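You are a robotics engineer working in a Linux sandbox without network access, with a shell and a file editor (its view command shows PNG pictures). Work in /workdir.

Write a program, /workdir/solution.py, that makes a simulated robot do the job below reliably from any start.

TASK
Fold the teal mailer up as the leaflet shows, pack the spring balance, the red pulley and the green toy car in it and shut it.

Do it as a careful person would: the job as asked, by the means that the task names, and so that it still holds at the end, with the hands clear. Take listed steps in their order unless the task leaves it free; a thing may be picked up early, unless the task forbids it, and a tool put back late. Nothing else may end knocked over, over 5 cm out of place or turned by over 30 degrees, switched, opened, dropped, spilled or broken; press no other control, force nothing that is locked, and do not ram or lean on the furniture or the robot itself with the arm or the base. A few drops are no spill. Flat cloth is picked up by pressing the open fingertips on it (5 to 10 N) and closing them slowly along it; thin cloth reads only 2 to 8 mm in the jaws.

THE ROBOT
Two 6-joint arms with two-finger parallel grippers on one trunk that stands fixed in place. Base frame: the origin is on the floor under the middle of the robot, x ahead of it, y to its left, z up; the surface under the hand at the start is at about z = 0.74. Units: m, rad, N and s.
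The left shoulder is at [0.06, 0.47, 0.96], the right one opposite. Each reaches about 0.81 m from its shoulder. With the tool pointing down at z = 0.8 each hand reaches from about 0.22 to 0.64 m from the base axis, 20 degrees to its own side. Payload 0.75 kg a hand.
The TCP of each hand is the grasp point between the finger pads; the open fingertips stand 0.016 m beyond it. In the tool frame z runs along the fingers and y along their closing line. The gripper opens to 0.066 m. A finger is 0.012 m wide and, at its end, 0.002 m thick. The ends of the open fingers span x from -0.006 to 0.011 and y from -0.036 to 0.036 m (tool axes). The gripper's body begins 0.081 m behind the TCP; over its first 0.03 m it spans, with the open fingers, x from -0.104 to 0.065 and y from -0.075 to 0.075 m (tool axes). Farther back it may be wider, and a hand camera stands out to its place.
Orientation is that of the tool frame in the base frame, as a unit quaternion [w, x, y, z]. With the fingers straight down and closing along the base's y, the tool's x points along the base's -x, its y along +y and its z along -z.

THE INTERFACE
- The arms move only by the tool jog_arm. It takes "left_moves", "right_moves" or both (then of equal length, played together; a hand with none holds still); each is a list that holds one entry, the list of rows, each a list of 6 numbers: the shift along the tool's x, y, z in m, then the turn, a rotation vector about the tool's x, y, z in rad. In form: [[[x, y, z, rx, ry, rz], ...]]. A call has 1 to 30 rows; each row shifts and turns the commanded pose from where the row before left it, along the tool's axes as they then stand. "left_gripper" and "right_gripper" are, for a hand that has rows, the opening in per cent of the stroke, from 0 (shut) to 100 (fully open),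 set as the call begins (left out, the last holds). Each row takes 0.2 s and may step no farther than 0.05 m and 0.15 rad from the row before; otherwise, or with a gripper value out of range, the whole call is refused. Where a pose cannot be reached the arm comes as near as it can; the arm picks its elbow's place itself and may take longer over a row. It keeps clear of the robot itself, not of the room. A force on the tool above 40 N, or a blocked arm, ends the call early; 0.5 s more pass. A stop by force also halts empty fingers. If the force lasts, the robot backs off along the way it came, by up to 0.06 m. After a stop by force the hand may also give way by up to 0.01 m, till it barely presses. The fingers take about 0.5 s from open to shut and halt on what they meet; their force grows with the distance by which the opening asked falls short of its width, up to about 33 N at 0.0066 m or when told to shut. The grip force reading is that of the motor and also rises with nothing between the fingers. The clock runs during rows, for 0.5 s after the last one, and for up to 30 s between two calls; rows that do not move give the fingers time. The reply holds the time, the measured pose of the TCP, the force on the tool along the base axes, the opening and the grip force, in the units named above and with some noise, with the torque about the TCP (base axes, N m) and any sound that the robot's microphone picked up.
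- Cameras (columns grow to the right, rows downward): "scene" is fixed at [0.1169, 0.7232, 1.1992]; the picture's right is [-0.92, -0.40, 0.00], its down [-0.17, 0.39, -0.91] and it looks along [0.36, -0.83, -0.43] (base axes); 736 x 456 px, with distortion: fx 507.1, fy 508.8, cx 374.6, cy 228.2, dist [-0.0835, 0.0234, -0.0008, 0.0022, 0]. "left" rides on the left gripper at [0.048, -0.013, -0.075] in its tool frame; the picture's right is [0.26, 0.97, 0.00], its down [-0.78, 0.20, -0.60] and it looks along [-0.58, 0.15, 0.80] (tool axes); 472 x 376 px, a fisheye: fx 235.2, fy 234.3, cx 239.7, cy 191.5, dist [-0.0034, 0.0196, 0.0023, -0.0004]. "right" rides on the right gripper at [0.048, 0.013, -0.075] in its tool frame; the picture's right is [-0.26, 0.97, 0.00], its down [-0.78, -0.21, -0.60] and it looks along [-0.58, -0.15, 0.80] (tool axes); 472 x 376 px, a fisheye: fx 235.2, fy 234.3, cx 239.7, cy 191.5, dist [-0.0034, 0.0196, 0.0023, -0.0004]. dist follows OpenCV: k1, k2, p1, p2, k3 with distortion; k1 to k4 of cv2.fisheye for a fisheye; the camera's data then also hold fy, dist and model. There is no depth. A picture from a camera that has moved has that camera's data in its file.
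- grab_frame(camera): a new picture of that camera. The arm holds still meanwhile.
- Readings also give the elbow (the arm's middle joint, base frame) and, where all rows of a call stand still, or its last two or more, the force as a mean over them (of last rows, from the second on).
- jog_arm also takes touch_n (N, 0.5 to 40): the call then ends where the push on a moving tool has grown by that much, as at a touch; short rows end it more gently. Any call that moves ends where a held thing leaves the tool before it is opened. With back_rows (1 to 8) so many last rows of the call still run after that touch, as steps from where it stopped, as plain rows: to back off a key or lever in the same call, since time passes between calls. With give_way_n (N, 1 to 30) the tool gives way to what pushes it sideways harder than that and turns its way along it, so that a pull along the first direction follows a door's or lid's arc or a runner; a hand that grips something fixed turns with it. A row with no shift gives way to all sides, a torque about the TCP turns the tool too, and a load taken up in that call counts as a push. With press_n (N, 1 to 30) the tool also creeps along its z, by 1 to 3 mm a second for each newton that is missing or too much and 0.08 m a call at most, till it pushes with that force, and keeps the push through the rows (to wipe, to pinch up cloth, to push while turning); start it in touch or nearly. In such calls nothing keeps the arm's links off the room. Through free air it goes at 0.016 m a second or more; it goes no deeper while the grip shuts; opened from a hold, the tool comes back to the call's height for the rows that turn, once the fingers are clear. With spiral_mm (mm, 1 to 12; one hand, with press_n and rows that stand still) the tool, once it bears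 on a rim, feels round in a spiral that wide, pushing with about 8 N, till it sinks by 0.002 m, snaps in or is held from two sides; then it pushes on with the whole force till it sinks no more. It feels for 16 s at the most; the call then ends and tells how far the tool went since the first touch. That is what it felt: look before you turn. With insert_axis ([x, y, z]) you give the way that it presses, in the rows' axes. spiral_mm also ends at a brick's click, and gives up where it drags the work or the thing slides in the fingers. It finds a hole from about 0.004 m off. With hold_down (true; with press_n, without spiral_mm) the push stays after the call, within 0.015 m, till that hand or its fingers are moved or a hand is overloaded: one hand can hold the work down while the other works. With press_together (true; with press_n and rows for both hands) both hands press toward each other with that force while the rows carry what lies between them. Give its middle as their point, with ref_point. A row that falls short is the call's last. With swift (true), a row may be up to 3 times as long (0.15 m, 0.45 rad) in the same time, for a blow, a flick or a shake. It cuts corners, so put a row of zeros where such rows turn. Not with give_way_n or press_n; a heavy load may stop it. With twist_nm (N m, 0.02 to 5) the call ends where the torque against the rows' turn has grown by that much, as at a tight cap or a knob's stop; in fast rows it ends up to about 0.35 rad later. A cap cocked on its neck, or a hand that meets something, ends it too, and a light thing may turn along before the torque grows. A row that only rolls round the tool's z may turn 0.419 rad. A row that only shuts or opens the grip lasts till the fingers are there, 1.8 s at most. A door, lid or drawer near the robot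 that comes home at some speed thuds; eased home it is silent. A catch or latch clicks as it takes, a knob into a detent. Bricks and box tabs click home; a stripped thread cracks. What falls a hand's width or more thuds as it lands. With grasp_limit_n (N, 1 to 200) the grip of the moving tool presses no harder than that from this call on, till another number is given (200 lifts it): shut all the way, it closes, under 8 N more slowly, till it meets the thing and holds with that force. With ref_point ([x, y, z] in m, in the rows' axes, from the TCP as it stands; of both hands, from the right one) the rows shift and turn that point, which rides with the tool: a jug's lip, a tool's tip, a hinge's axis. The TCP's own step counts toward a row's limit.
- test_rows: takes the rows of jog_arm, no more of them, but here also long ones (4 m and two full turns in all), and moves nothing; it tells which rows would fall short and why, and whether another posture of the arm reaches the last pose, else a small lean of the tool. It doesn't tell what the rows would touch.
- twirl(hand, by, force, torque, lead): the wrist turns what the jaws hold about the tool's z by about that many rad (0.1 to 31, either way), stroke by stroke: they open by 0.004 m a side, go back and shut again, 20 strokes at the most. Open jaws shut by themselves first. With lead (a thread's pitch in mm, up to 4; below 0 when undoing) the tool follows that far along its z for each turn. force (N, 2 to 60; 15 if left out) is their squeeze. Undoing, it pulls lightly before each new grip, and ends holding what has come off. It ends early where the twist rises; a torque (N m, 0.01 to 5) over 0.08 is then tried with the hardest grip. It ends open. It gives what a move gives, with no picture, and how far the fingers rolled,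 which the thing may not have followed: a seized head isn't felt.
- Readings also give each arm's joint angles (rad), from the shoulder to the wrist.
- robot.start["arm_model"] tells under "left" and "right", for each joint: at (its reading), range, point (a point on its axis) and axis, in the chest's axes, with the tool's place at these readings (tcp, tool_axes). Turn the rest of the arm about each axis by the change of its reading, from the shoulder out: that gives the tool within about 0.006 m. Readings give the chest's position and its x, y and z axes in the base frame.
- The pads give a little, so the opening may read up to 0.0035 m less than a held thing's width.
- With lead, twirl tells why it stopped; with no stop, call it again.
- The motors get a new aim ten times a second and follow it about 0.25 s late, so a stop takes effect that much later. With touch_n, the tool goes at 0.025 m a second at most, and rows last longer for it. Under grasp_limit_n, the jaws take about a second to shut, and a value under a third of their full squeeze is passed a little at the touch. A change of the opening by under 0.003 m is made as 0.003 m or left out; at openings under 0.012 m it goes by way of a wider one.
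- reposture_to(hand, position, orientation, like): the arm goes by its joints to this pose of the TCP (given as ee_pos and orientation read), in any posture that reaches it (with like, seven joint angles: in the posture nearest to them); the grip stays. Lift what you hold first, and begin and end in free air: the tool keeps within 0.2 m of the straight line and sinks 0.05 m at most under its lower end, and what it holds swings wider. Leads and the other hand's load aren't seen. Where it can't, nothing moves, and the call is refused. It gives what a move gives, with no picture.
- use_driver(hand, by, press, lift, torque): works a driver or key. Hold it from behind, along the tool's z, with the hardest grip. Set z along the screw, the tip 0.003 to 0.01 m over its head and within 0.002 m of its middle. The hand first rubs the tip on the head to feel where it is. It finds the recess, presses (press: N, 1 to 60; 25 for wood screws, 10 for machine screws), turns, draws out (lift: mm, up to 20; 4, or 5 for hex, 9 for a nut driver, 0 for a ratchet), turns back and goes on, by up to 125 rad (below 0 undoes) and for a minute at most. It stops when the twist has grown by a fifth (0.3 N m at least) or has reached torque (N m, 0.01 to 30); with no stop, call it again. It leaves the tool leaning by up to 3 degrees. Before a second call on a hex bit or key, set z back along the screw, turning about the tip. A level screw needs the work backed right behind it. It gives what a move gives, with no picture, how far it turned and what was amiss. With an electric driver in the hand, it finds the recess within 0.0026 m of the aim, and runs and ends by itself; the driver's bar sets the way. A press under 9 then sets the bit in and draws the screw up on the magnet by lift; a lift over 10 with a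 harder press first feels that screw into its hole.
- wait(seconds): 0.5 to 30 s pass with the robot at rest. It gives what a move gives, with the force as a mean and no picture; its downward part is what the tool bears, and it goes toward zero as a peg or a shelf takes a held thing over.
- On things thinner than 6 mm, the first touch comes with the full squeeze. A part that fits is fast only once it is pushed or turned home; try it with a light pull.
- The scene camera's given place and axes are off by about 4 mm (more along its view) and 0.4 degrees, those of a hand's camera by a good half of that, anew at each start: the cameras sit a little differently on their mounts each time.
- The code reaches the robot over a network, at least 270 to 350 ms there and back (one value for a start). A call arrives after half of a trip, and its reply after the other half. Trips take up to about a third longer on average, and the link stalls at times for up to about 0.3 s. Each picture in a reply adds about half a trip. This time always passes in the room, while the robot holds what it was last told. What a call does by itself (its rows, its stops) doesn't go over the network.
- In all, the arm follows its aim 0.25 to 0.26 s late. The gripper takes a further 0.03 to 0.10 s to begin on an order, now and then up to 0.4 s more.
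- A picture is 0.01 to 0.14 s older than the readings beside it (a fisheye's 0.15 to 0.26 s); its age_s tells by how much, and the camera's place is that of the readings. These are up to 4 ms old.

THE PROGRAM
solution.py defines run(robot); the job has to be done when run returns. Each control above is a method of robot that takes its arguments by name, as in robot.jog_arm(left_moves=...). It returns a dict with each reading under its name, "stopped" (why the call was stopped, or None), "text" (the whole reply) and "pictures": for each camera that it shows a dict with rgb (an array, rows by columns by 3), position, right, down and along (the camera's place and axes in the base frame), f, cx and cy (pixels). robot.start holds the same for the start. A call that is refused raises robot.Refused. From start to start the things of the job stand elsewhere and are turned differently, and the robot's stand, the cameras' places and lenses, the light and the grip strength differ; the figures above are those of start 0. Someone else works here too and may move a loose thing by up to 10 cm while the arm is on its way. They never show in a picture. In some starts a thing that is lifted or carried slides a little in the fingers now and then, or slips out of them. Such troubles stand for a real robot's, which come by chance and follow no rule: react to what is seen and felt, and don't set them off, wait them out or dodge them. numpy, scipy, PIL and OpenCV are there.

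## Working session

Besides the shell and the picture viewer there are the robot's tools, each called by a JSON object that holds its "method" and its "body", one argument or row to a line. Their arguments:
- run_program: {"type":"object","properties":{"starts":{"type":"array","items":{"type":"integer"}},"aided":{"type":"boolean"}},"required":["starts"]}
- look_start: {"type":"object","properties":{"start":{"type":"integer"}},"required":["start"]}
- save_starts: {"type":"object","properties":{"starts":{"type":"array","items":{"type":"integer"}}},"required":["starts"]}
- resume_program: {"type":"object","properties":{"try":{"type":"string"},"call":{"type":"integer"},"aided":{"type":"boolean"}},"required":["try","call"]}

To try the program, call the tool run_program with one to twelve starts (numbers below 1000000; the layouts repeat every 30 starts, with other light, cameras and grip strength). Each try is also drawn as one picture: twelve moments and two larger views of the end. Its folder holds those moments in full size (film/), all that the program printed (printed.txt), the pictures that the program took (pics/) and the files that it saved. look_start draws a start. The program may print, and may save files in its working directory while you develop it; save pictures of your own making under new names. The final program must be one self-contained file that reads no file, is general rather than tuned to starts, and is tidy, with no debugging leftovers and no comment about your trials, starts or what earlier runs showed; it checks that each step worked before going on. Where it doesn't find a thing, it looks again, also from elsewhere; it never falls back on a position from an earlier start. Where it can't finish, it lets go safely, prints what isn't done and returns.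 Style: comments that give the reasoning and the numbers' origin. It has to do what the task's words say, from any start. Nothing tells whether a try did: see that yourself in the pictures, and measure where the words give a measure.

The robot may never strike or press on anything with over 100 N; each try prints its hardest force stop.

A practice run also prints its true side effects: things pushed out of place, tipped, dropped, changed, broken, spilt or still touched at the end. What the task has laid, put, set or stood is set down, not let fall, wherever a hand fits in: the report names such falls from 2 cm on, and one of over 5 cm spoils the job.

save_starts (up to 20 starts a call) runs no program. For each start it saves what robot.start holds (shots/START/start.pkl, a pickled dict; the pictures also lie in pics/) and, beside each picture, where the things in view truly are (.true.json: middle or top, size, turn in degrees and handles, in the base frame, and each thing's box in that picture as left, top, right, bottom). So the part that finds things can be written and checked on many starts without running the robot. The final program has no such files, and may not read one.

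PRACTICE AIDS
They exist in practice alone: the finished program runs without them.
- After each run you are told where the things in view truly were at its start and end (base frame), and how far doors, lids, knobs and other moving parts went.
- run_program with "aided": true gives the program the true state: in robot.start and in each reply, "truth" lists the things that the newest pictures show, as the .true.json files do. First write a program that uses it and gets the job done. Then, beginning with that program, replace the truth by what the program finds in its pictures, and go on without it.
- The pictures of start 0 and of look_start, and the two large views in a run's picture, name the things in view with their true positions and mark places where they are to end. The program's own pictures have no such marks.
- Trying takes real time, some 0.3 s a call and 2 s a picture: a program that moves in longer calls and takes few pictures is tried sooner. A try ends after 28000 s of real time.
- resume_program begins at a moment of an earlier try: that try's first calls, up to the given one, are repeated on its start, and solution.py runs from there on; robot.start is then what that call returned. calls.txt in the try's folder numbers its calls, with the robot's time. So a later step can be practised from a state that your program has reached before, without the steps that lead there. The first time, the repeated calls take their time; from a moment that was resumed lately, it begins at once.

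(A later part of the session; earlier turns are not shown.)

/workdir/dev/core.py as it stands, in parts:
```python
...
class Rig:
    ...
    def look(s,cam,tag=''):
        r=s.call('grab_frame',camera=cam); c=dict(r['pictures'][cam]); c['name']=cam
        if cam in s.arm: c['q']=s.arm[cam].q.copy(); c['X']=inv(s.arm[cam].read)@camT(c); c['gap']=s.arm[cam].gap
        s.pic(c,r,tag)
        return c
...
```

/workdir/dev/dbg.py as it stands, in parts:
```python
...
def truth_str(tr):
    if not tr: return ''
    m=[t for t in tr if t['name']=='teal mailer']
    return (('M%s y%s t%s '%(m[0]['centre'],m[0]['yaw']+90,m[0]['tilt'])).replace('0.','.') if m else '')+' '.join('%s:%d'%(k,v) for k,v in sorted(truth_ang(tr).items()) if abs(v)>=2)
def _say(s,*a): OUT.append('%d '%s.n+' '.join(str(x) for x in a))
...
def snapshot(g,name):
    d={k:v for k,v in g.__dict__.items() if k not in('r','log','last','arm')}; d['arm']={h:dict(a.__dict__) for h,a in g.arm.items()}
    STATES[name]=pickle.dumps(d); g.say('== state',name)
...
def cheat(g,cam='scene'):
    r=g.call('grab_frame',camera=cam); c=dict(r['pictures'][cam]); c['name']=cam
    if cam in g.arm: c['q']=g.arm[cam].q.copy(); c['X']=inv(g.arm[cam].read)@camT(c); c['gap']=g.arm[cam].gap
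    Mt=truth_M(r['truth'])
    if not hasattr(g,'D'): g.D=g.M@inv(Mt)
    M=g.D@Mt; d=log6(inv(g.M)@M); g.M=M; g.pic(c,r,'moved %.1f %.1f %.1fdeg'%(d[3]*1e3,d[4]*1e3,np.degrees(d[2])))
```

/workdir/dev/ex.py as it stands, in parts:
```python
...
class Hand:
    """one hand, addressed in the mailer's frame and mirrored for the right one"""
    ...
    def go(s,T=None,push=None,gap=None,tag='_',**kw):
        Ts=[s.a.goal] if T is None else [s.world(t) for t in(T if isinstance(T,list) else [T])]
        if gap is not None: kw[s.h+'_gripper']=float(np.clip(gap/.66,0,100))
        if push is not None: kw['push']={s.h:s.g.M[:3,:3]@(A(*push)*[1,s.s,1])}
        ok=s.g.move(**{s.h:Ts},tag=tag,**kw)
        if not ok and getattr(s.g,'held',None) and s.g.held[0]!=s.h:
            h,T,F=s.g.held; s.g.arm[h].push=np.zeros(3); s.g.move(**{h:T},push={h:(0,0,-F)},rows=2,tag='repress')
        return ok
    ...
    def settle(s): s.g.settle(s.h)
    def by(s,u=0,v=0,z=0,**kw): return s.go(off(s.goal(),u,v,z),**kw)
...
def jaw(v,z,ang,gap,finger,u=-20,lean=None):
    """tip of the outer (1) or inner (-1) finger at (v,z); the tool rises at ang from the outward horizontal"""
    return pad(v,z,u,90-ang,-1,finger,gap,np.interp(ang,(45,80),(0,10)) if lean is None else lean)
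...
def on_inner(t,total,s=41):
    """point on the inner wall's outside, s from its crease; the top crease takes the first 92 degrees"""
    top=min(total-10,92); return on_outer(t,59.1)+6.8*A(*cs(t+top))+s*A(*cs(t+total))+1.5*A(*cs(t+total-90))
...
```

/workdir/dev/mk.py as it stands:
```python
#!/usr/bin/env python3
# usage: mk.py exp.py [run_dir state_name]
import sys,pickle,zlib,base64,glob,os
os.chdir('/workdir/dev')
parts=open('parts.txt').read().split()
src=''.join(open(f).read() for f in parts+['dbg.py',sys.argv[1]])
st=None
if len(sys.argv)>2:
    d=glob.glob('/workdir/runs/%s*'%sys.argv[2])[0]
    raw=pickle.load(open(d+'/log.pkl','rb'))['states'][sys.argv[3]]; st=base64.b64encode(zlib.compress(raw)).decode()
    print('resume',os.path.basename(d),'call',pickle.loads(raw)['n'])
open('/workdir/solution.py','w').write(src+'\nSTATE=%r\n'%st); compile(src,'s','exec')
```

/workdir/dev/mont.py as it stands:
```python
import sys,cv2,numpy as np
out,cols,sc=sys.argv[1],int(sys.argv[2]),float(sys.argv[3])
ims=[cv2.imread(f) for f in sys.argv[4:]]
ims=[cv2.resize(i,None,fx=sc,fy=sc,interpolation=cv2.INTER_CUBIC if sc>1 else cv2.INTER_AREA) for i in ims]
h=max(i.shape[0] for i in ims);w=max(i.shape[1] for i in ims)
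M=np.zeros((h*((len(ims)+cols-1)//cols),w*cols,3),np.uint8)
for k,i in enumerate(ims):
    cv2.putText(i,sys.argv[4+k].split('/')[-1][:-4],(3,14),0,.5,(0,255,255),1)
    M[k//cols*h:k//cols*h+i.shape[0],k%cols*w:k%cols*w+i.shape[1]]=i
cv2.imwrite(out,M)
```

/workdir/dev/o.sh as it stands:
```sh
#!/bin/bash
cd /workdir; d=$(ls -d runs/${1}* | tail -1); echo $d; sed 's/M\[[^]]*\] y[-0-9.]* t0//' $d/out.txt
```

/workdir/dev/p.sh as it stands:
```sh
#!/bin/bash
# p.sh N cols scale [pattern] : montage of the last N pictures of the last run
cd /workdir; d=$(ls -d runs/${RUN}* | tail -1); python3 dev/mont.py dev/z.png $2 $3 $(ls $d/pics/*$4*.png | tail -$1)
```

```bash
cd /workdir; dev/o.sh | cut -c1-170
```

```text
runs/031_start23
97 pic scene moved 0.0 0.0 0.0deg  back:81 front:84
102 ear90 l at[-18.6  92.9  23.7] e[ 1.6  0.9 -0.8] F[-3  2  1] g0.0  back:81 fearL:84 front:86
103 ear140 l at[-23.5  63.4  16.2] e[ 3.5  1.4 -1.2] F[-2  2  2] g0.0  back:80 fearL:129 front:79
104 ear150 l at[-28.3  59.1  16.7] e[ 3.1  1.7 -0.2] F[-2  2  2] g0.0  back:79 fearL:138 front:78
106 dwelt l at[-29.1  56.7  18.1] e[ 2.3 -0.6  1.1] F[ 4 -1 -4] g0.0  back:79 fearL:140 front:78
108 earback l at[-24.4 160.7  75.4] e[-0.9 -0.4 -1.1] F[ 2  0 -3] g0.0  back:79 fearL:83 front:78
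113 ear90 l at[22.  95.  22.9] e[ 1.8  3.  -1.5] F[ 5  0 -5] g0.0  back:80 bearL:77 fearL:83 front:78
114 ear140 l at[26.5 63.  16.4] e[-0.5  1.  -1. ] F[-3  3  2] g0.0  back:77 bearL:130 fearL:83 front:78
115 ear150 l at[31.9 57.2 16.5] e[ 0.5 -0.1 -0.5] F[-2  0  2] g0.0  back:75 bearL:144 fearL:83 front:78
117 dwelt l at[31.1 56.7 16.5] e[-0.3 -0.6 -0.5] F[ 3 -2 -4] g0.0  back:75 bearL:143 fearL:83 front:78
119 earback l at[ 23.1 162.6  76.9] e[-0.4  1.6  0.4] F[ 4 -1 -3] g0.0  back:75 bearL:87 fearL:83 front:78
120 pic scene moved -0.3 -1.0 0.0deg  back:75 bearL:87 fearL:83 front:78
120 == state earsL
125 front up l at[-61.9  61.   48.2] e[-2.9 -1.   0.2] F[-7  5  3] g0.0  back:75 bearL:87 fearL:83 front:91
126 let l at[-90.3  60.9  48.5] e[-0.3 -1.1  0.5] F[ 3 -3 -4] g0.0  back:75 bearL:87 fearL:83 front:84
133 back up l at[ 53.9 115.6 112.3] e[1.9 0.6 0.3] F[ 7 -1 -3] g0.0  back:90 bearL:87 fearL:83 front:84 lid:2 wingL:11
134 let l at[100.1 116.6 111.7] e[ 0.1  1.6 -0.3] F[-4  1  0] g0.0  back:82 bearL:87 fearL:83 front:84
136 pic scene moved 0.0 0.0 0.0deg  back:82 bearL:87 fearL:83 front:84
136 == state upright
139 touch l at[-20.4 219.1  -0.3] e[-0.4  1.1  0.1] F[-3  2 16] g65.8  back:82 bearL:87 fearL:83 front:84
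140 side l at[-21.7 210.8  -0.2] e[-1.7  0.8  0.2] F[-6 14  9] g65.9  back:82 bearL:86 fearL:83 front:84
141 up l at[-21.8 211.    4.8] e[-1.8  0.2 -1.8] F[-1 10 -4] g65.9  back:82 bearL:86 fearL:83 front:84 outerL:2
142 arc l at[-21.3 201.4  35.1] e[-1.3  2.3 -1.4] F[-3  8  0] g65.9  back:82 bearL:86 fearL:83 front:84 innerL:18 topL:14
144 off l at[-21.4 227.3  27.9] e[-1.4  2.3 -2.5] F[ 4 -2 -2] g65.9  back:82 bearL:86 fearL:83 front:84 innerL:4
149 down l at[-19.5 204.4  23.3] e[0.5 1.7 0.4] F[-4  4  7] g59.5  back:82 bearL:86 fearL:83 front:84 innerL:4
150 scoop l at[-13.7 199.4  23.4] e[ 6.3 13.7  0.4] F[-6 13 14] g59.2  back:82 bearL:86 fearL:83 front:84 innerL:4
151 scoop l at[-21.  135.6  31.1] e[-1.   2.8 -2.8] F[ 0  1 -4] g60.2  back:82 bearL:86 fearL:83 front:84 innerL:10 outerL:11 topL:6
152 scoop l at[-19.2 112.9  61.2] e[ 0.8  3.5 -1.7] F[ 1  1 -4] g60.3  back:82 bearL:86 fearL:83 front:84 innerL:6 outerL:39 topL:3
153 scoop l at[-19.1  87.8  71.7] e[ 0.9  2.2 -2.9] F[ 0  2 -3] g60.3  back:82 bearL:86 fearL:84 front:83 innerL:6 outerL:63
154 scoop l at[-19.4  63.7  76. ] e[0.6 2.6 0.4] F[-3  4  1] g60.5  back:82 bearL:88 fearL:88 front:83 innerL:6 outerL:85
156 dwelt l at[-19.9  62.1  76.1] e[0.1 1.  0.5] F[-3  4  0] g60.3  back:82 bearL:88 fearL:88 front:83 innerL:6 outerL:86
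157 == state raised
159 astride l at[-22.  134.5  36.1] e[-2.   2.   0.6] F[ 0 -1  1] g24.0  back:82 bearL:87 fearL:83 front:83 innerL:6 outerL:44
160 bend l at[-21.4 135.5  36.3] e[-1.4 -1.1  0.8] F[-3  2  2] g21.6  back:82 bearL:87 fearL:83 front:83 innerL:12 outerL:40 topL:8
161 bend l at[-20.6 139.9  31.5] e[-0.6 -1.5  1.5] F[-3  3  3] g17.3  back:82 bearL:87 fearL:83 front:83 innerL:19 outerL:29 topL:34
162 bend l at[-20.7 142.   22.8] e[-0.7  0.6  2.1] F[-3  4  4] g8.6  back:81 bearL:87 fearL:83 front:83 innerL:20 outerL:18 topL:65
164 dwelt l at[-20.3 141.2  22.5] e[-0.3 -0.1  1.8] F[-3  3  4] g8.6  back:81 bearL:87 fearL:83 front:83 innerL:19 outerL:18 topL:67
165 relax l at[-21.6 145.1  44.7] e[-1.6  1.4 -1.3] F[ 4 -2 -2] g39.7  back:81 bearL:87 fearL:83 front:83 innerL:8 outerL:29 topL:37
166 off l at[-19.6 137.8 120.1] e[ 0.4 -0.8 -0.9] F[ 1  0 -3] g39.7  back:81 bearL:87 fearL:83 front:83 innerL:8 outerL:29 topL:37
167 pic scene moved 0.1 -1.2 0.0deg  back:81 bearL:87 fearL:83 front:83 innerL:8 outerL:29 topL:37
167 == state creased
172 ell l at[-20.9 162.9  74.5] e[-0.9 -0.5 -0. ] F[-2  2  2] g59.5  back:81 bearL:87 fearL:83 front:83 innerL:8 outerL:41 topL:39
173 ell l at[-21.3 128.8  83.1] e[-1.3 -1.8  0.7] F[-3  2  1] g59.5  back:81 bearL:87 fearL:83 front:83 innerL:8 outerL:62 topL:42
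174 ell l at[-21.2 101.2  79.2] e[-1.2  0.6  1. ] F[-3  3  2] g59.5  back:81 bearL:87 fearL:86 front:82 innerL:11 outerL:75 topL:52
175 ell l at[-21.1  76.5  65.7] e[-1.1 -1.3  2.3] F[-2  3  2] g59.7  back:81 bearL:89 fearL:89 front:82 innerL:13 outerL:89 topL:61
176 ell l at[-21.   73.7  49.9] e[-1.  -1.1  3.1] F[-2  4  5] g59.5  back:81 bearL:90 fearL:89 front:82 innerL:27 outerL:89 topL:73
177 == state level
178 roll l at[-20.2  70.2  42. ] e[-0.2 -2.1  3.9] F[-2  2  4] g49.8  back:82 bearL:94 fearL:90 front:82 innerL:34 outerL:89 topL:81
179 roll l at[-20.6  69.5  34.1] e[-0.6 -2.7  3.2] F[-2  3  4] g39.0  back:82 bearL:89 fearL:89 front:82 innerL:46 outerL:87 topL:85
180 roll l at[-19.9  73.1  27.1] e[ 0.1 -2.3  2.1] F[-3  3  3] g29.4  back:82 bearL:90 fearL:90 front:82 innerL:64 outerL:89 topL:85
181 roll l at[-19.4  77.3  22.4] e[ 0.6 -2.4  1.3] F[-2  3  4] g20.2  back:83 bearL:89 fearL:89 front:83 innerL:78 outerL:89 topL:86
182 home l at[-19.5  82.5  22.9] e[ 0.5 -2.4  3.5] F[-1  1  6] g8.5  back:83 bearL:89 fearL:89 front:83 innerL:110 outerL:89 topL:69
183 pic scene moved 0.0 -0.4 0.0deg  back:83 bearL:89 fearL:89 front:83 innerL:110 outerL:89 topL:69
184 pic left home  back:83 bearL:89 fearL:89 front:83 innerL:110 outerL:89 topL:69
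184 == state home
186 away l at[-18.6  84.8  90.9] e[ 1.4 -0.5  1.6] F[ 0  0 -4] g40.5  back:83 bearL:89 fearL:89 front:83 innerL:108 outerL:89 topL:69
187 pic scene moved 0.0 0.0 0.0deg  back:83 bearL:89 fearL:89 front:83 innerL:108 outerL:89 topL:69
188 pic left away  back:83 bearL:89 fearL:89 front:83 innerL:108 outerL:89 topL:69
188 == state away
```

```bash
cd /workdir
dev/p.sh 4 2 1.3; tail -5 runs/031*/calls.txt | cut -c1-400
cat > dev/e2.py <<'E'
VERB=True
def main(g):
    L,R=Hand(g,'left'),Hand(g,'right'); H=L; cheat(g)
    P=lambda z,v=84:jaw(v,z,80,0,0,-15,8)
    H.go(P(85),gap=0,free=True); H.settle(); H.go(P(67),step=.005,tag='near')
    for F in(5,10,15,20,25): H.go(P(63),push=(0,0,-F),rows=2,still=2,tag='press%d'%F); g.say(g.last['text'][-200:].replace('\n','|'))
    H.go(P(80),push=(0,0,0),rows=3,tag='up'); cheat(g); g.look('left','away'); snapshot(g,'pressed')
E
dev/mk.py e2.py 031 away
```

```text
184 431.9 s grab_frame
185 433.5 s jog_arm
186 435.0 s jog_arm
187 435.3 s grab_frame
188 435.9 s grab_frame
resume 031_start23 call 188
```

View /workdir/dev/z.png

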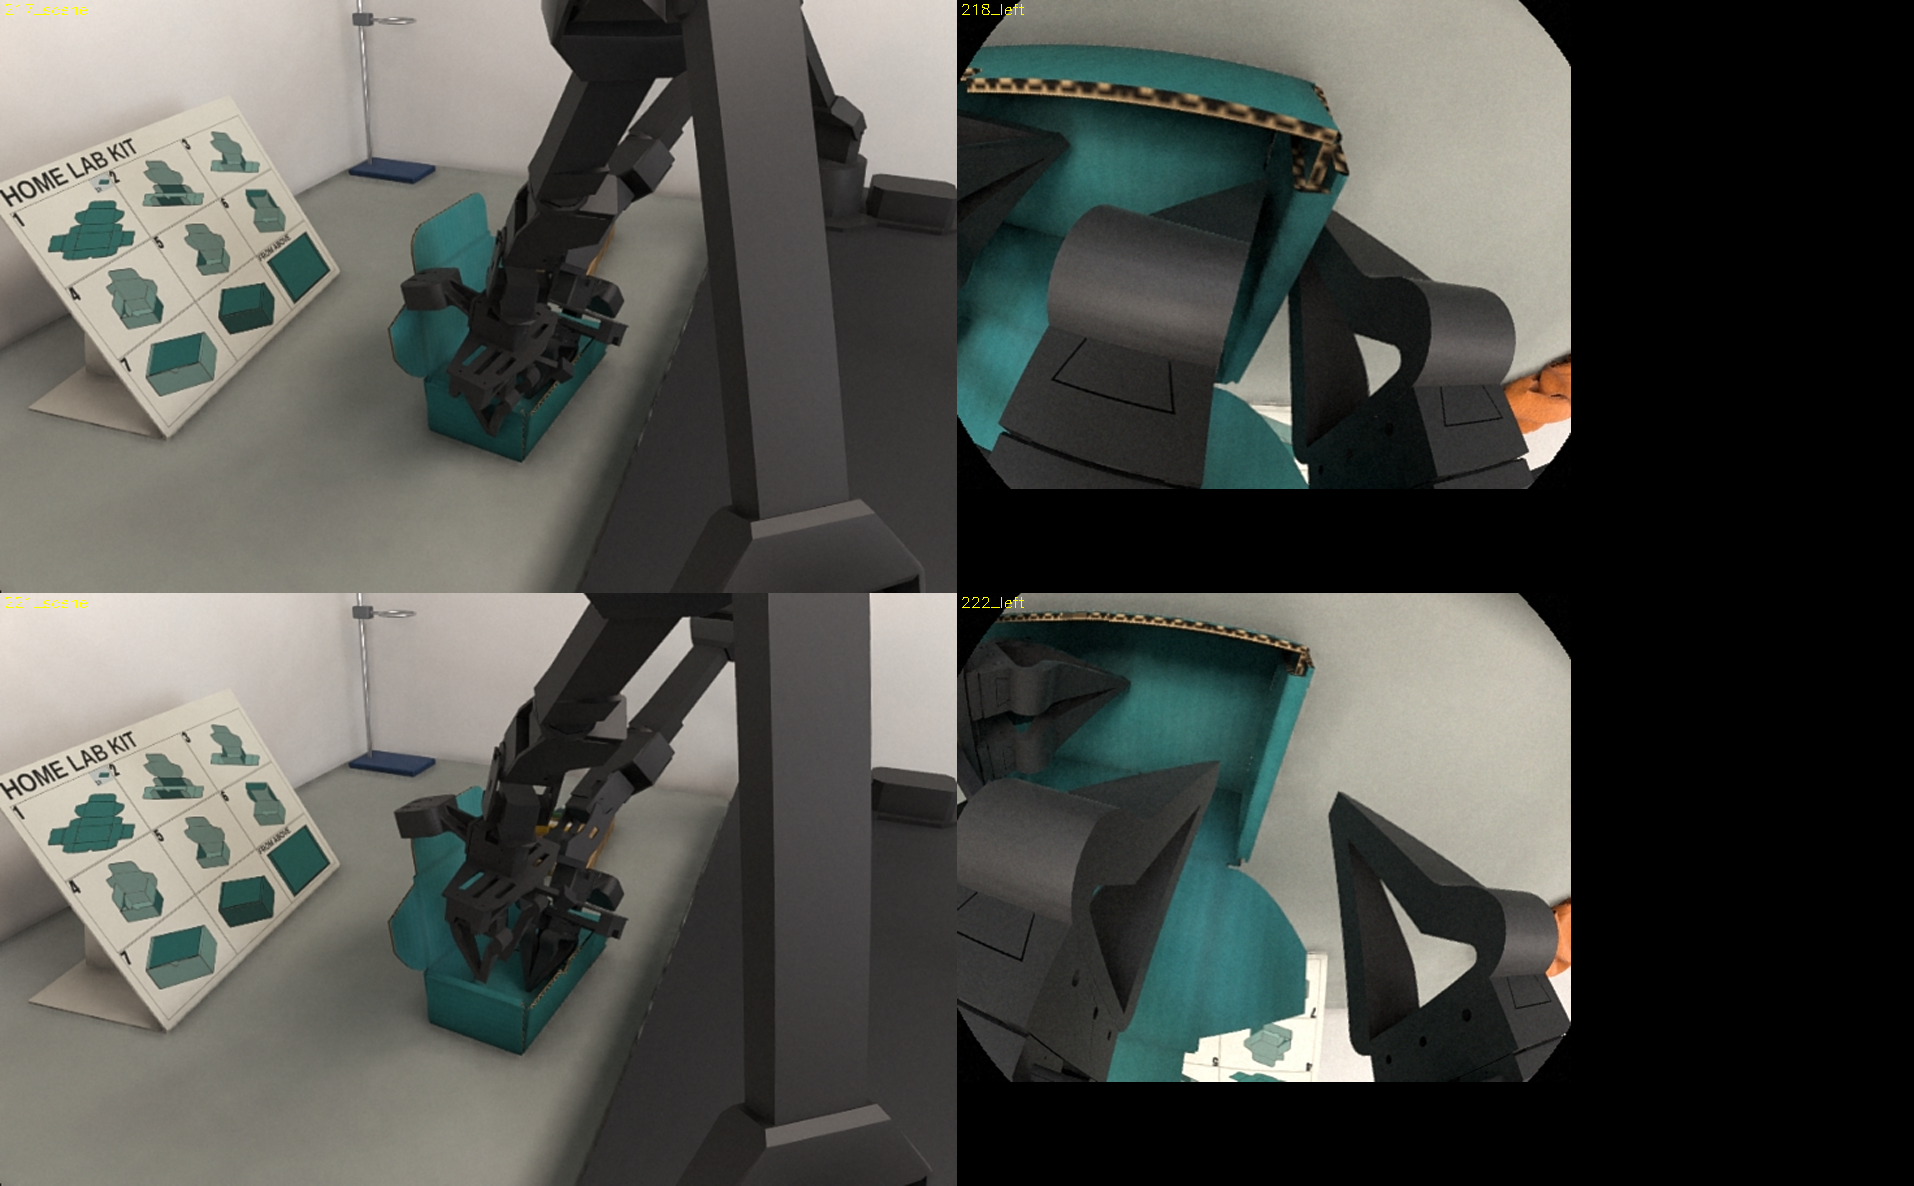

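{"method": "resume_program", "body": {
  "try": "runs/031_start23",
  "call": 188,
  "aided": true
}}

```text
start 23: the program ran to its end; ended at 453 s after 13 calls; force stops 0; side effects: kit box is still touched; picture: runs/032_start23/film.png
truly, at the start (base frame, m): teal mailer middle [0.343, 0.072, 0.741], turned -95.0 degrees; spring balance middle [0.44, -0.339, 0.77], turned 4.0 degrees; teal mailer inside top [0.347, 0.071, 0.743], turned -95.0 degrees; red pulley middle [0.433, -0.269, 0.77], turned 4.0 degrees; green toy car middle [0.442, -0.409, 0.774], turned 4.0 degrees; green car rear left wheel middle [0.419, -0.4, 0.768], turned to 0.0 degrees (shut 0.0, open 360.0); goods board middle [0.437, -0.339, 0.754], turned 4.0 degrees; green car front left wheel middle [0.465, -0.397, 0.768], turned to 0.0 degrees (shut 0.0, open 360.0); teal mailer back wall middle [0.426, 0.064, 0.741], turned to -0.0 degrees (shut 90.0, open 0.0); teal mailer right outer wall middle [0.332, -0.046, 0.741], turned to -0.0 degrees (shut 90.0, open 0.0); teal mailer right back ear middle [0.415, -0.044, 0.741], turned to 0.0 degrees (shut 90.0, open 0.0); teal mailer front wall middle [0.26, 0.079, 0.741], turned to 0.0 degrees (shut 90.0, open 0.0); teal mailer right wall top middle [0.329, -0.079, 0.741], turned to 0.0 degrees (shut 90.0, open 0.0); teal mailer right front ear middle [0.251, -0.029, 0.741], turned to -0.0 degrees (shut 90.0, open 0.0); teal mailer right inner wall middle [0.326, -0.111, 0.741], turned to 0.0 degrees (shut 90.0, open 0.0); teal mailer lid middle [0.508, 0.056, 0.741], turned to -0.0 degrees (shut 90.0, open 0.0)
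truly, at the end (base frame, m): teal mailer middle [0.343, 0.068, 0.741], turned -95.0 degrees; spring balance middle [0.44, -0.339, 0.77], turned 4.0 degrees; teal mailer inside top [0.347, 0.068, 0.743], turned -95.0 degrees; red pulley middle [0.433, -0.269, 0.77], turned 4.0 degrees; green toy car middle [0.442, -0.409, 0.774], turned 4.0 degrees; teal mailer left wall top middle [0.351, 0.153, 0.802], turned to 69.6 degrees (shut 90.0, open 0.0); teal mailer front wall middle [0.286, 0.074, 0.77], turned to 83.2 degrees (shut 90.0, open 0.0); teal mailer left inner wall middle [0.35, 0.149, 0.774], turned to 108.6 degrees (shut 90.0, open 0.0); teal mailer left outer wall middle [0.351, 0.156, 0.771], turned to 89.8 degrees (shut 90.0, open 0.0); teal mailer left front ear middle [0.317, 0.156, 0.772], turned to 89.5 degrees (shut 90.0, open 0.0); teal mailer back wall middle [0.4, 0.063, 0.771], turned to 82.9 degrees (shut 90.0, open 0.0); teal mailer left back ear middle [0.384, 0.15, 0.772], turned to 89.5 degrees (shut 90.0, open 0.0); teal mailer left lid wing middle [0.418, 0.161, 0.853], turned to 1.4 degrees (shut 90.0, open 0.0); teal mailer right front ear middle [0.276, -0.035, 0.769], turned to -1.4 degrees (shut 90.0, open 0.0); teal mailer right outer wall middle [0.333, -0.049, 0.742], turned to 0.0 degrees (shut 90.0, open 0.0); teal mailer right back ear middle [0.391, -0.045, 0.769], turned to -1.2 degrees (shut 90.0, open 0.0)
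truly, parts that move: green car rear left wheel turns from 0 (shut) to 360 (open) degrees: 0 at the start, 0 to 0 on the way, 0 at the end; green car front left wheel turns from 0 (shut) to 360 (open) degrees: 0 at the start, 0 to 0 on the way, 0 at the end; teal mailer back wall turns from 90 (shut) to 0 (open) degrees: -0 at the start, -0 to 90 on the way, 82.9 at the end; teal mailer right outer wall turns from 90 (shut) to 0 (open) degrees: -0 at the start, -0 to 0.1 on the way, 0 at the end; teal mailer right back ear turns from 90 (shut) to 0 (open) degrees: 0 at the start, -1.3 to 0 on the way, -1.2 at the end; teal mailer front wall turns from 90 (shut) to 0 (open) degrees: 0 at the start, 0 to 91.4 on the way, 83.2 at the end; teal mailer right wall top turns from 90 (shut) to 0 (open) degrees: 0 at the start, 0 to 0.2 on the way, 0.2 at the end; teal mailer right front ear turns from 90 (shut) to 0 (open) degrees: -0 at the start, -1.4 to -0 on the way, -1.4 at the end
```

```bash
cd /workdir; dev/o.sh | cut -c1-220
```

```text
runs/032_start23
189 pic scene moved 0.0 0.0 0.0deg  back:83 bearL:89 fearL:89 front:83 innerL:108 outerL:89 topL:69
193 near l at[-17.3  84.   66.8] e[-2.3 -0.  -0.2] F[2 0 2] g0.0  back:83 bearL:89 fearL:89 front:83 innerL:108 outerL:89 topL:69
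194 press5 l at[-17.8  84.1  64.1] e[-2.8  0.1  1.1] F[-4  2 13] g0.0  back:83 bearL:89 fearL:89 front:83 innerL:108 outerL:89 topL:69
194 : [0.1778, -0.2392, 1.122]|left joints allow a turn about the tool's z of: [3.665, -2.269]|chest position: [-0.0004, 0.0, 0.9602]|chest axes: [[1.0, 0.0, 0.0004], [0.0, 1.0, 0.0], [-0.0004, 0.0, 1.0]]
195 press10 l at[-17.8  84.1  64. ] e[-2.8  0.1  1. ] F[ 1 -2 15] g0.0  back:82 bearL:89 fearL:89 front:83 innerL:108 outerL:89 topL:69
195 -0.2392, 1.122]|left joints allow a turn about the tool's z of: [3.665, -2.269]|chest position: [-0.0004, -0.0001, 0.9602]|chest axes: [[1.0, 0.0, 0.0004], [0.0, 1.0, 0.0001], [-0.0004, -0.0001, 1.0]]
196 press15 l at[-17.8  84.1  63.9] e[-2.8  0.1  0.9] F[-1  0 24] g0.0  back:82 bearL:89 fearL:89 front:83 innerL:108 outerL:89 topL:69
196 -0.2392, 1.122]|left joints allow a turn about the tool's z of: [3.665, -2.269]|chest position: [-0.0005, -0.0001, 0.9602]|chest axes: [[1.0, 0.0, 0.0005], [0.0, 1.0, 0.0001], [-0.0005, -0.0001, 1.0]]
197 press20 l at[-17.8  84.1  63.8] e[-2.8  0.1  0.8] F[ 0 -1 29] g0.0  back:82 bearL:89 fearL:89 front:83 innerL:108 outerL:89 topL:69
197 -0.2392, 1.122]|left joints allow a turn about the tool's z of: [3.665, -2.269]|chest position: [-0.0005, -0.0001, 0.9602]|chest axes: [[1.0, 0.0, 0.0005], [0.0, 1.0, 0.0002], [-0.0005, -0.0002, 1.0]]
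198 press25 l at[-17.8  84.   63.6] e[-2.8  0.   0.6] F[ 1 -2 36] g0.0  back:82 bearL:89 fearL:89 front:83 innerL:108 outerL:89 topL:69
198 -0.2392, 1.122]|left joints allow a turn about the tool's z of: [3.665, -2.269]|chest position: [-0.0006, -0.0002, 0.9602]|chest axes: [[1.0, 0.0, 0.0006], [0.0, 1.0, 0.0002], [-0.0006, -0.0002, 1.0]]
199 up l at[-14.3  84.4  78.4] e[ 0.7  0.4 -1.6] F[ 1 -1 -3] g0.0  back:82 bearL:89 fearL:89 front:83 innerL:108 outerL:89 topL:69
200 pic scene moved 0.0 -0.2 0.0deg  back:82 bearL:89 fearL:89 front:83 innerL:108 outerL:89 topL:69
201 pic left away  back:82 bearL:89 fearL:89 front:83 innerL:108 outerL:89 topL:69
201 == state pressed
```

```bash
cd /workdir
cat > dev/e2.py <<'E'
VERB=True
def main(g):
    L,R=Hand(g,'left'),Hand(g,'right'); H=L; cheat(g); g.say(sorted(k for k in g.last if not k.startswith(('left','right'))))
    H.go(jaw(70,100,90,40,0),gap=40); H.go(jaw(55,75,90,40,0,-5),gap=40); g.look('left','tabs'); H.go(jaw(80,90,90,40,0))
    H.go(jaw(83,12,90,24,0),gap=24,free=True); H.settle(); H.go(gap=0,still=3,tag='low')
    for F in(8,16,24): H.go(push=(0,0,-F),rows=2,still=2,tag='down%d'%F)
    H.go(push=(0,0,0),rows=2)
    for a in(96,84,90): H.go(jaw(84,12,a,10,0),rows=3,still=1,tag='tilt%d'%a)
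    H.go(gap=30,still=2,tag='open'); H.by(z=80); H.go(jaw(55,75,90,40,0,-5),gap=40); g.look('left','tabs'); snapshot(g,'low')
E
dev/mk.py e2.py 032 pressed
```

```text
resume 032_start23 call 201
```

{"method": "resume_program", "body": {
  "try": "runs/032_start23",
  "call": 201,
  "aided": true
}}

```text
start 23: the program ran to its end; ended at 478 s after 19 calls; force stops 0; side effects: kit box is still touched; kit box flap is still touched; picture: runs/033_start23/film.png
truly, at the start (base frame, m): teal mailer middle [0.343, 0.072, 0.741], turned -95.0 degrees; spring balance middle [0.44, -0.339, 0.77], turned 4.0 degrees; teal mailer inside top [0.347, 0.071, 0.743], turned -95.0 degrees; red pulley middle [0.433, -0.269, 0.77], turned 4.0 degrees; green toy car middle [0.442, -0.409, 0.774], turned 4.0 degrees; green car rear left wheel middle [0.419, -0.4, 0.768], turned to 0.0 degrees (shut 0.0, open 360.0); goods board middle [0.437, -0.339, 0.754], turned 4.0 degrees; green car front left wheel middle [0.465, -0.397, 0.768], turned to 0.0 degrees (shut 0.0, open 360.0); teal mailer back wall middle [0.426, 0.064, 0.741], turned to -0.0 degrees (shut 90.0, open 0.0); teal mailer right outer wall middle [0.332, -0.046, 0.741], turned to -0.0 degrees (shut 90.0, open 0.0); teal mailer right back ear middle [0.415, -0.044, 0.741], turned to 0.0 degrees (shut 90.0, open 0.0); teal mailer front wall middle [0.26, 0.079, 0.741], turned to 0.0 degrees (shut 90.0, open 0.0); teal mailer right wall top middle [0.329, -0.079, 0.741], turned to 0.0 degrees (shut 90.0, open 0.0); teal mailer right front ear middle [0.251, -0.029, 0.741], turned to -0.0 degrees (shut 90.0, open 0.0); teal mailer right inner wall middle [0.326, -0.111, 0.741],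 turned to 0.0 degrees (shut 90.0, open 0.0); teal mailer lid middle [0.508, 0.056, 0.741], turned to -0.0 degrees (shut 90.0, open 0.0)
truly, at the end (base frame, m): teal mailer middle [0.342, 0.069, 0.741], turned -95.0 degrees; spring balance middle [0.44, -0.339, 0.77], turned 4.0 degrees; teal mailer inside top [0.346, 0.069, 0.743], turned -95.0 degrees; red pulley middle [0.433, -0.269, 0.77], turned 4.0 degrees; green toy car middle [0.442, -0.409, 0.774], turned 4.0 degrees; teal mailer left wall top middle [0.349, 0.154, 0.802], turned to 69.5 degrees (shut 90.0, open 0.0); teal mailer front wall middle [0.285, 0.074, 0.77], turned to 83.2 degrees (shut 90.0, open 0.0); teal mailer left inner wall middle [0.349, 0.15, 0.774], turned to 109.0 degrees (shut 90.0, open 0.0); teal mailer left outer wall middle [0.349, 0.157, 0.771], turned to 89.8 degrees (shut 90.0, open 0.0); teal mailer left front ear middle [0.316, 0.157, 0.772], turned to 89.5 degrees (shut 90.0, open 0.0); teal mailer left back ear middle [0.383, 0.151, 0.773], turned to 89.5 degrees (shut 90.0, open 0.0); teal mailer back wall middle [0.4, 0.064, 0.771], turned to 82.1 degrees (shut 90.0, open 0.0); teal mailer left lid wing middle [0.42, 0.162, 0.852], turned to 1.4 degrees (shut 90.0, open 0.0); teal mailer lid middle [0.412, 0.063, 0.852], turned to -1.0 degrees (shut 90.0, open 0.0); teal mailer right front ear middle [0.276, -0.035, 0.769], turned to -1.3 degrees (shut 90.0, open 0.0); teal mailer right outer wall middle [0.333, -0.049, 0.742], turned to 0.2 degrees (shut 90.0, open 0.0)
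truly, parts that move: green car rear left wheel turns from 0 (shut) to 360 (open) degrees: 0 at the start, 0 to 0 on the way, 0 at the end; green car front left wheel turns from 0 (shut) to 360 (open) degrees: 0 at the start, 0 to 0 on the way, 0 at the end; teal mailer back wall turns from 90 (shut) to 0 (open) degrees: -0 at the start, -0 to 83 on the way, 82.1 at the end; teal mailer right outer wall turns from 90 (shut) to 0 (open) degrees: -0 at the start, -0 to 0.2 on the way, 0.2 at the end; teal mailer right back ear turns from 90 (shut) to 0 (open) degrees: 0 at the start, -1.2 to 0 on the way, -1.2 at the end; teal mailer front wall turns from 90 (shut) to 0 (open) degrees: 0 at the start, 0 to 83.2 on the way, 83.2 at the end; teal mailer right wall top turns from 90 (shut) to 0 (open) degrees: 0 at the start, 0 to 0 on the way, 0 at the end; teal mailer right front ear turns from 90 (shut) to 0 (open) degrees: -0 at the start, -1.4 to -0 on the way, -1.3 at the end
```

```bash
cd /workdir; dev/o.sh | cut -c1-220; dev/p.sh 2 2 2.0 left
```

```text
runs/033_start23
202 pic scene moved 0.0 0.0 0.0deg  back:82 bearL:89 fearL:89 front:83 innerL:108 outerL:89 topL:69
202 ['arm_model', 'chest axes', 'chest position', 'clock', 'pictures', 'stopped', 'taken', 'text', 'truth']
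205 pic left tabs  back:82 bearL:89 fearL:89 front:83 innerL:108 outerL:89 topL:69
209 low l at[-20.6  83.1  11.6] e[-0.6  0.1 -0.4] F[ 3 -2 -4] g8.3  back:82 bearL:89 fearL:89 front:83 innerL:109 outerL:90 topL:70
210 down8 l at[-20.7  82.9  11.3] e[-0.7 -0.1 -0.7] F[ 5 -5 10] g8.3  back:82 bearL:89 fearL:89 front:83 innerL:109 outerL:89 topL:70
211 down16 l at[-20.7  83.   11. ] e[-0.7  0.  -1. ] F[ 2 -4 14] g8.3  back:82 bearL:89 fearL:89 front:83 innerL:109 outerL:89 topL:70
212 down24 l at[-20.9  82.9  10.8] e[-0.9 -0.1 -1.2] F[ 7 -6 21] g8.3  back:82 bearL:89 fearL:89 front:83 innerL:109 outerL:89 topL:71
214 tilt96 l at[-21.1  83.7  11.5] e[-1.1 -0.3 -0.5] F[-5  5  1] g9.0  back:82 bearL:90 fearL:90 front:83 innerL:106 outerL:90 topL:73
215 tilt84 l at[-20.6  83.   11.3] e[-0.6 -1.  -0.7] F[ 4 -5  0] g9.0  back:82 bearL:89 fearL:89 front:83 innerL:110 outerL:89 topL:70
216 tilt90 l at[-21.9  83.6  11.3] e[-1.9 -0.4 -0.7] F[-3  2  1] g8.3  back:82 bearL:89 fearL:89 front:83 innerL:107 outerL:89 topL:72
217 open l at[-20.9  84.2  11.8] e[-0.9  0.2 -0.2] F[-2  3  1] g30.2  back:82 bearL:89 fearL:89 front:83 innerL:109 outerL:89 topL:69
220 pic left tabs  back:82 bearL:89 fearL:89 front:83 innerL:109 outerL:89 topL:69
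220 == state low
```

View /workdir/dev/z.png

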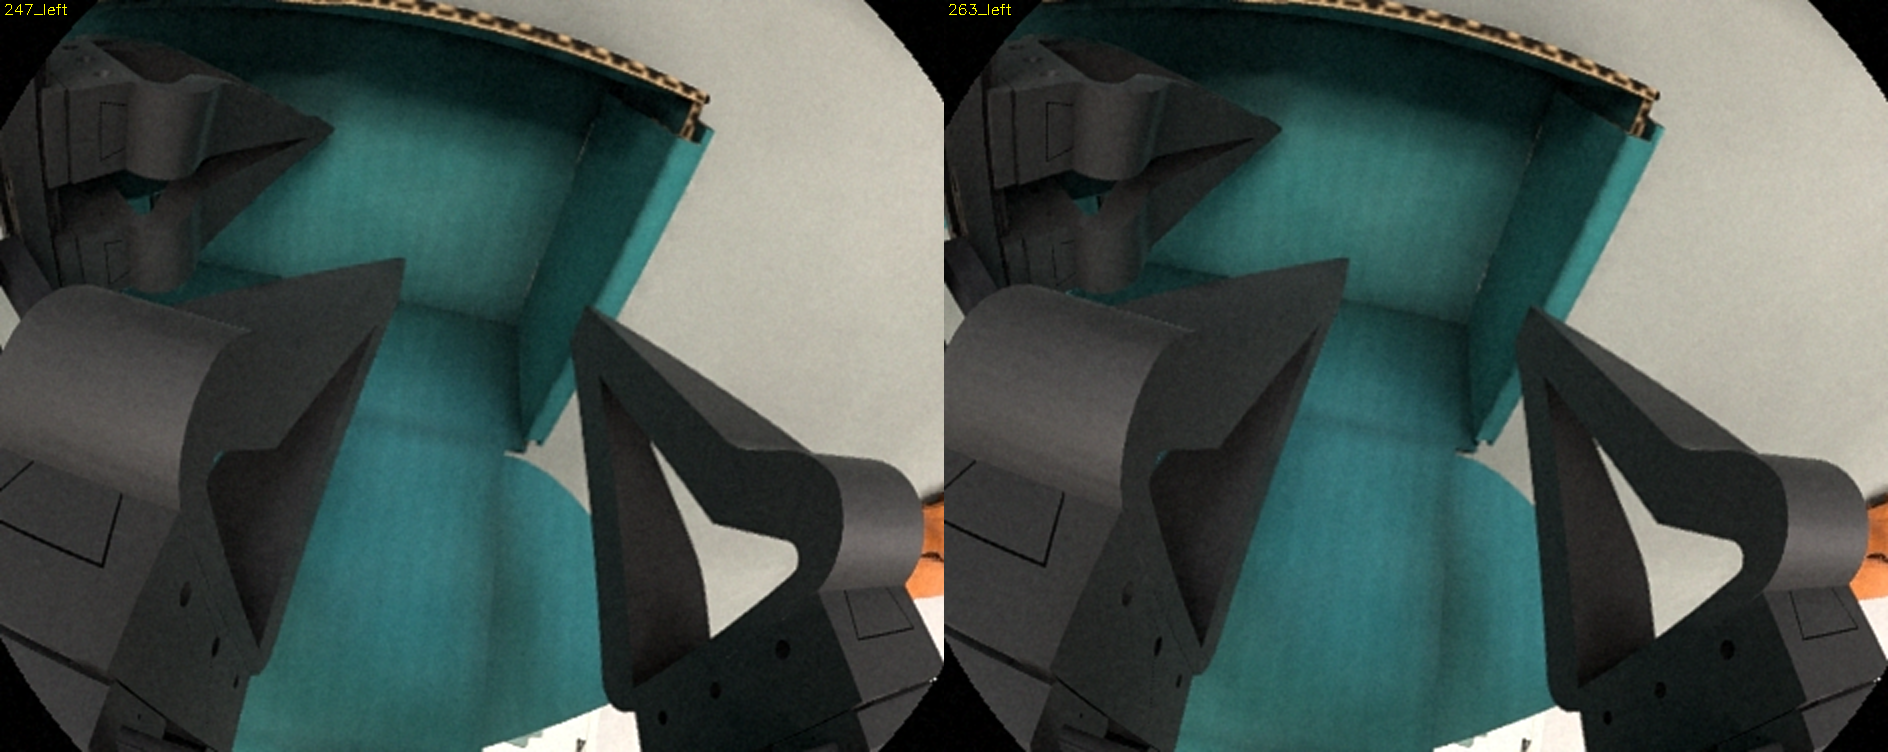

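```bash
cd /workdir; cat > dev/e2.py <<'E'
VERB=True
def main(g):
    L,R=Hand(g,'left'),Hand(g,'right'); H=L
    old=g.call; seen=set()
    def call(name,**kw):
        r=old(name,**kw)
        for ln in r['text'].split('\n'):
            k=ln.split(':')[0]
            if k not in seen or 'click' in ln or 'hear' in ln or 'sound' in ln: seen.add(k); g.say('  TEXT',ln[:70])
        return r
    g.call=call
    P=lambda t,total,ang,gap,dv=0,dz=0:jaw(*on_inner(t,total)+(dv,dz),ang,gap,-1)
    for a in((86,120,76,50),(87,135,80,39),(88,150,84,30),(89,163,88,21),(89,168,88,18),(89,173,88,15)): H.go(P(*a),gap=a[3],rows=3,tag='roll')
    H.go(P(90,180,90,10),gap=0,rows=3,still=2,tag='home'); g.say(g.last['taken'])
    H.go(gap=40,still=2,tag='open'); H.go(jaw(78,52,90,40,-1))
    for F in(1,2,4,7,10,14): H.go(jaw(80,52,90,40,-1),push=(0,F,0),rows=2,still=2,tag='pull%d'%F)
    H.go(jaw(60,52,90,40,-1),push=(0,0,0),rows=3,still=1,tag='let')
    del g.call
E
dev/mk.py e2.py 031 level
```

```text
resume 031_start23 call 177
```

{"method": "resume_program", "body": {
  "try": "runs/031_start23",
  "call": 177,
  "aided": true
}}

```text
start 23: the program ran to its end; ended at 435 s after 7 calls; force stops 0; side effects: kit box is still touched; kit box left side is still touched; kit box left inner is still touched; picture: runs/034_start23/film.png
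truly, at the start (base frame, m): teal mailer middle [0.343, 0.072, 0.741], turned -95.0 degrees; spring balance middle [0.44, -0.339, 0.77], turned 4.0 degrees; teal mailer inside top [0.347, 0.071, 0.743], turned -95.0 degrees; red pulley middle [0.433, -0.269, 0.77], turned 4.0 degrees; green toy car middle [0.442, -0.409, 0.774], turned 4.0 degrees; green car rear left wheel middle [0.419, -0.4, 0.768], turned to 0.0 degrees (shut 0.0, open 360.0); goods board middle [0.437, -0.339, 0.754], turned 4.0 degrees; green car front left wheel middle [0.465, -0.397, 0.768], turned to 0.0 degrees (shut 0.0, open 360.0); teal mailer back wall middle [0.426, 0.064, 0.741], turned to -0.0 degrees (shut 90.0, open 0.0); teal mailer right outer wall middle [0.332, -0.046, 0.741], turned to -0.0 degrees (shut 90.0, open 0.0); teal mailer right back ear middle [0.415, -0.044, 0.741], turned to 0.0 degrees (shut 90.0, open 0.0); teal mailer front wall middle [0.26, 0.079, 0.741], turned to 0.0 degrees (shut 90.0, open 0.0); teal mailer right wall top middle [0.329, -0.079, 0.741], turned to 0.0 degrees (shut 90.0, open 0.0); teal mailer right front ear middle [0.251, -0.029, 0.741], turned to -0.0 degrees (shut 90.0, open 0.0); teal mailer right inner wall middle [0.326, -0.111, 0.741], turned to 0.0 degrees (shut 90.0, open 0.0); teal mailer lid middle [0.508, 0.056, 0.741], turned to -0.0 degrees (shut 90.0, open 0.0)
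truly, at the end (base frame, m): teal mailer middle [0.343, 0.068, 0.741], turned -95.0 degrees; spring balance middle [0.44, -0.339, 0.77], turned 4.0 degrees; teal mailer inside top [0.347, 0.068, 0.743], turned -95.0 degrees; red pulley middle [0.433, -0.269, 0.77], turned 4.0 degrees; green toy car middle [0.442, -0.409, 0.774], turned 4.0 degrees; teal mailer left front ear middle [0.318, 0.156, 0.772], turned to 89.5 degrees (shut 90.0, open 0.0); teal mailer left inner wall middle [0.351, 0.15, 0.774], turned to 108.8 degrees (shut 90.0, open 0.0); teal mailer left outer wall middle [0.351, 0.156, 0.771], turned to 90.0 degrees (shut 90.0, open 0.0); teal mailer left wall top middle [0.351, 0.153, 0.802], turned to 71.3 degrees (shut 90.0, open 0.0); teal mailer front wall middle [0.286, 0.073, 0.771], turned to 83.7 degrees (shut 90.0, open 0.0); teal mailer left back ear middle [0.384, 0.15, 0.772], turned to 89.5 degrees (shut 90.0, open 0.0); teal mailer back wall middle [0.4, 0.063, 0.771], turned to 83.5 degrees (shut 90.0, open 0.0); teal mailer right front ear middle [0.276, -0.035, 0.769], turned to -1.4 degrees (shut 90.0, open 0.0); teal mailer right outer wall middle [0.332, -0.049, 0.742], turned to 0.0 degrees (shut 90.0, open 0.0); teal mailer left lid wing middle [0.418, 0.16, 0.853], turned to 1.5 degrees (shut 90.0, open 0.0); teal mailer right back ear middle [0.391, -0.045, 0.769], turned to -1.2 degrees (shut 90.0, open 0.0)
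truly, parts that move: green car rear left wheel turns from 0 (shut) to 360 (open) degrees: 0 at the start, 0 to 0 on the way, 0 at the end; green car front left wheel turns from 0 (shut) to 360 (open) degrees: 0 at the start, 0 to 0 on the way, 0 at the end; teal mailer back wall turns from 90 (shut) to 0 (open) degrees: -0 at the start, -0 to 90 on the way, 83.5 at the end; teal mailer right outer wall turns from 90 (shut) to 0 (open) degrees: -0 at the start, -0 to 0.1 on the way, 0 at the end; teal mailer right back ear turns from 90 (shut) to 0 (open) degrees: 0 at the start, -1.3 to 0 on the way, -1.2 at the end; teal mailer front wall turns from 90 (shut) to 0 (open) degrees: 0 at the start, 0 to 91.4 on the way, 83.7 at the end; teal mailer right wall top turns from 90 (shut) to 0 (open) degrees: 0 at the start, 0 to 0.2 on the way, 0.2 at the end; teal mailer right front ear turns from 90 (shut) to 0 (open) degrees: -0 at the start, -1.4 to -0 on the way, -1.4 at the end
ast):
  File "solution.py", line 471, in run
    try: main(g)
         ~~~~^^^
  File "solution.py", line 499, in main
    H.go(P(90,180,90,10),gap=0,rows=3,still=2,tag='home'); g.say(g.last['taken'])
                                                                 ~~~~~~^^^^^^^^^
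KeyError: 'taken'
```

```bash
cd /workdir; dev/o.sh | cut -c1-200
```

```text
runs/034_start23
178   TEXT clock: 424.4
178   TEXT left_ee_pos: [0.3281, 0.143, 0.8004]
178   TEXT left_orientation: [0.087, 0.038, 0.985, -0.146]
178   TEXT left_force: [-1.5, 2.3, 4.9]
178   TEXT left_wrist_torque: [-0.03, 0.17, 0.01]
178   TEXT left_finger_gap: 0.0498
178   TEXT left_grasp_force: 0.3
178   TEXT left_joint angles: [0.848, 0.372, 0.0, 2.07, 0.208, 0.375, 0.588]
178   TEXT left_elbow: [0.169, 0.347, 1.218]
178   TEXT right_ee_pos: [0.3139, 0.0654, 0.761]
178   TEXT right_orientation: [-0.143, 0.739, 0.619, 0.224]
178   TEXT right_force: [0.3, 0.3, 20.9]
178   TEXT right_wrist_torque: [0.1, 0.03, -0.03]
178   TEXT right_finger_gap: 0.0
178   TEXT right_grasp_force: 19.2
178   TEXT right_joint angles: [1.1, 0.815, 0.0, 1.442, 0.243, 0.361, 2.641]
178   TEXT right_elbow: [0.178, -0.2389, 1.1219]
178   TEXT left joints allow a turn about the tool's z of: [3.665, -2.443]
178   TEXT chest position: [-0.0003, 0.0, 0.9602]
178   TEXT chest axes: [[1.0, 0.0, 0.0003], [0.0, 1.0, 0.0], [-0.0003, 0.0, 1.0]]
178 roll l at[-20.8  70.7  41.3] e[-0.8 -1.5  3.2] F[-2  2  5] g49.8  back:82 bearL:91 fearL:89 front:82 innerL:33 outerL:88 topL:83
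179 roll l at[-20.5  69.4  33.7] e[-0.5 -2.8  2.8] F[-2  3  4] g38.9  back:82 bearL:89 fearL:89 front:82 innerL:47 outerL:87 topL:85
180 roll l at[-20.2  73.7  26. ] e[-0.2 -1.7  1. ] F[-3  4  2] g28.6  back:83 bearL:89 fearL:89 front:83 innerL:65 outerL:88 topL:86
181 roll l at[-19.7  76.6  22.4] e[ 0.3 -2.2  0.8] F[-2  3  4] g21.6  back:83 bearL:90 fearL:89 front:83 innerL:73 outerL:89 topL:89
182 roll l at[-19.7  77.1  22.1] e[ 0.3 -3.6  1.5] F[ 3 -5  7] g20.3  back:83 bearL:89 fearL:89 front:83 innerL:74 outerL:88 topL:89
183 roll l at[-19.9  77.6  22.1] e[ 0.1 -5.1  2.3] F[ 2 -4  7] g18.9  back:83 bearL:89 fearL:89 front:83 innerL:80 outerL:88 topL:85
184   TEXT left_mean force: [-2.94, 4.41, 6.75]
184   TEXT right_mean force: [-0.34, -0.33, 21.61]
184 home l at[-20.   82.4  22.6] e[ 0.  -2.5  3.2] F[-4  3  5] g8.3  back:83 bearL:89 fearL:89 front:83 innerL:108 outerL:90 topL:71
Traceback (most recent call last):
  File "solution.py", line 471, in run
    try: main(g)
         ~~~~^^^
  File "solution.py", line 499, in main
    H.go(P(90,180,90,10),gap=0,rows=3,still=2,tag='home'); g.say(g.last['taken'])
                                                                 ~~~~~~^^^^^^^^^
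KeyError: 'taken'
```

```bash
cd /workdir; sed -i "s/'%s:%d'%(k,v)/'%s:%.0f'%(k,v)/" dev/dbg.py; cat > dev/e2.py <<'E'
VERB=True
def main(g):
    L,R=Hand(g,'left'),Hand(g,'right'); H=L
    H.go(jaw(83,80,90,24,0),gap=24); H.go(jaw(83,40,90,24,0),free=True); H.settle()
    H.go(gap=0,still=5,grasp_limit_n=8,tag='light')
    for z in(34,28,22,16): H.go(jaw(84.5,z,90,24,0),push=(0,0,-14),rows=3,still=1,tag='drag')
    H.go(push=(0,0,0),rows=2); H.go(gap=40,still=2,grasp_limit_n=200,tag='open'); H.go(jaw(78,52,90,40,-1))
    for F in(1,2,4,7,10,14): H.go(jaw(80,52,90,40,-1),push=(0,F,0),rows=2,still=2,tag='pull%d'%F)
    H.go(jaw(60,52,90,40,-1),push=(0,0,0),rows=3,still=1,tag='let')
E
dev/mk.py e2.py 032 pressed
```

```text
resume 032_start23 call 201
```

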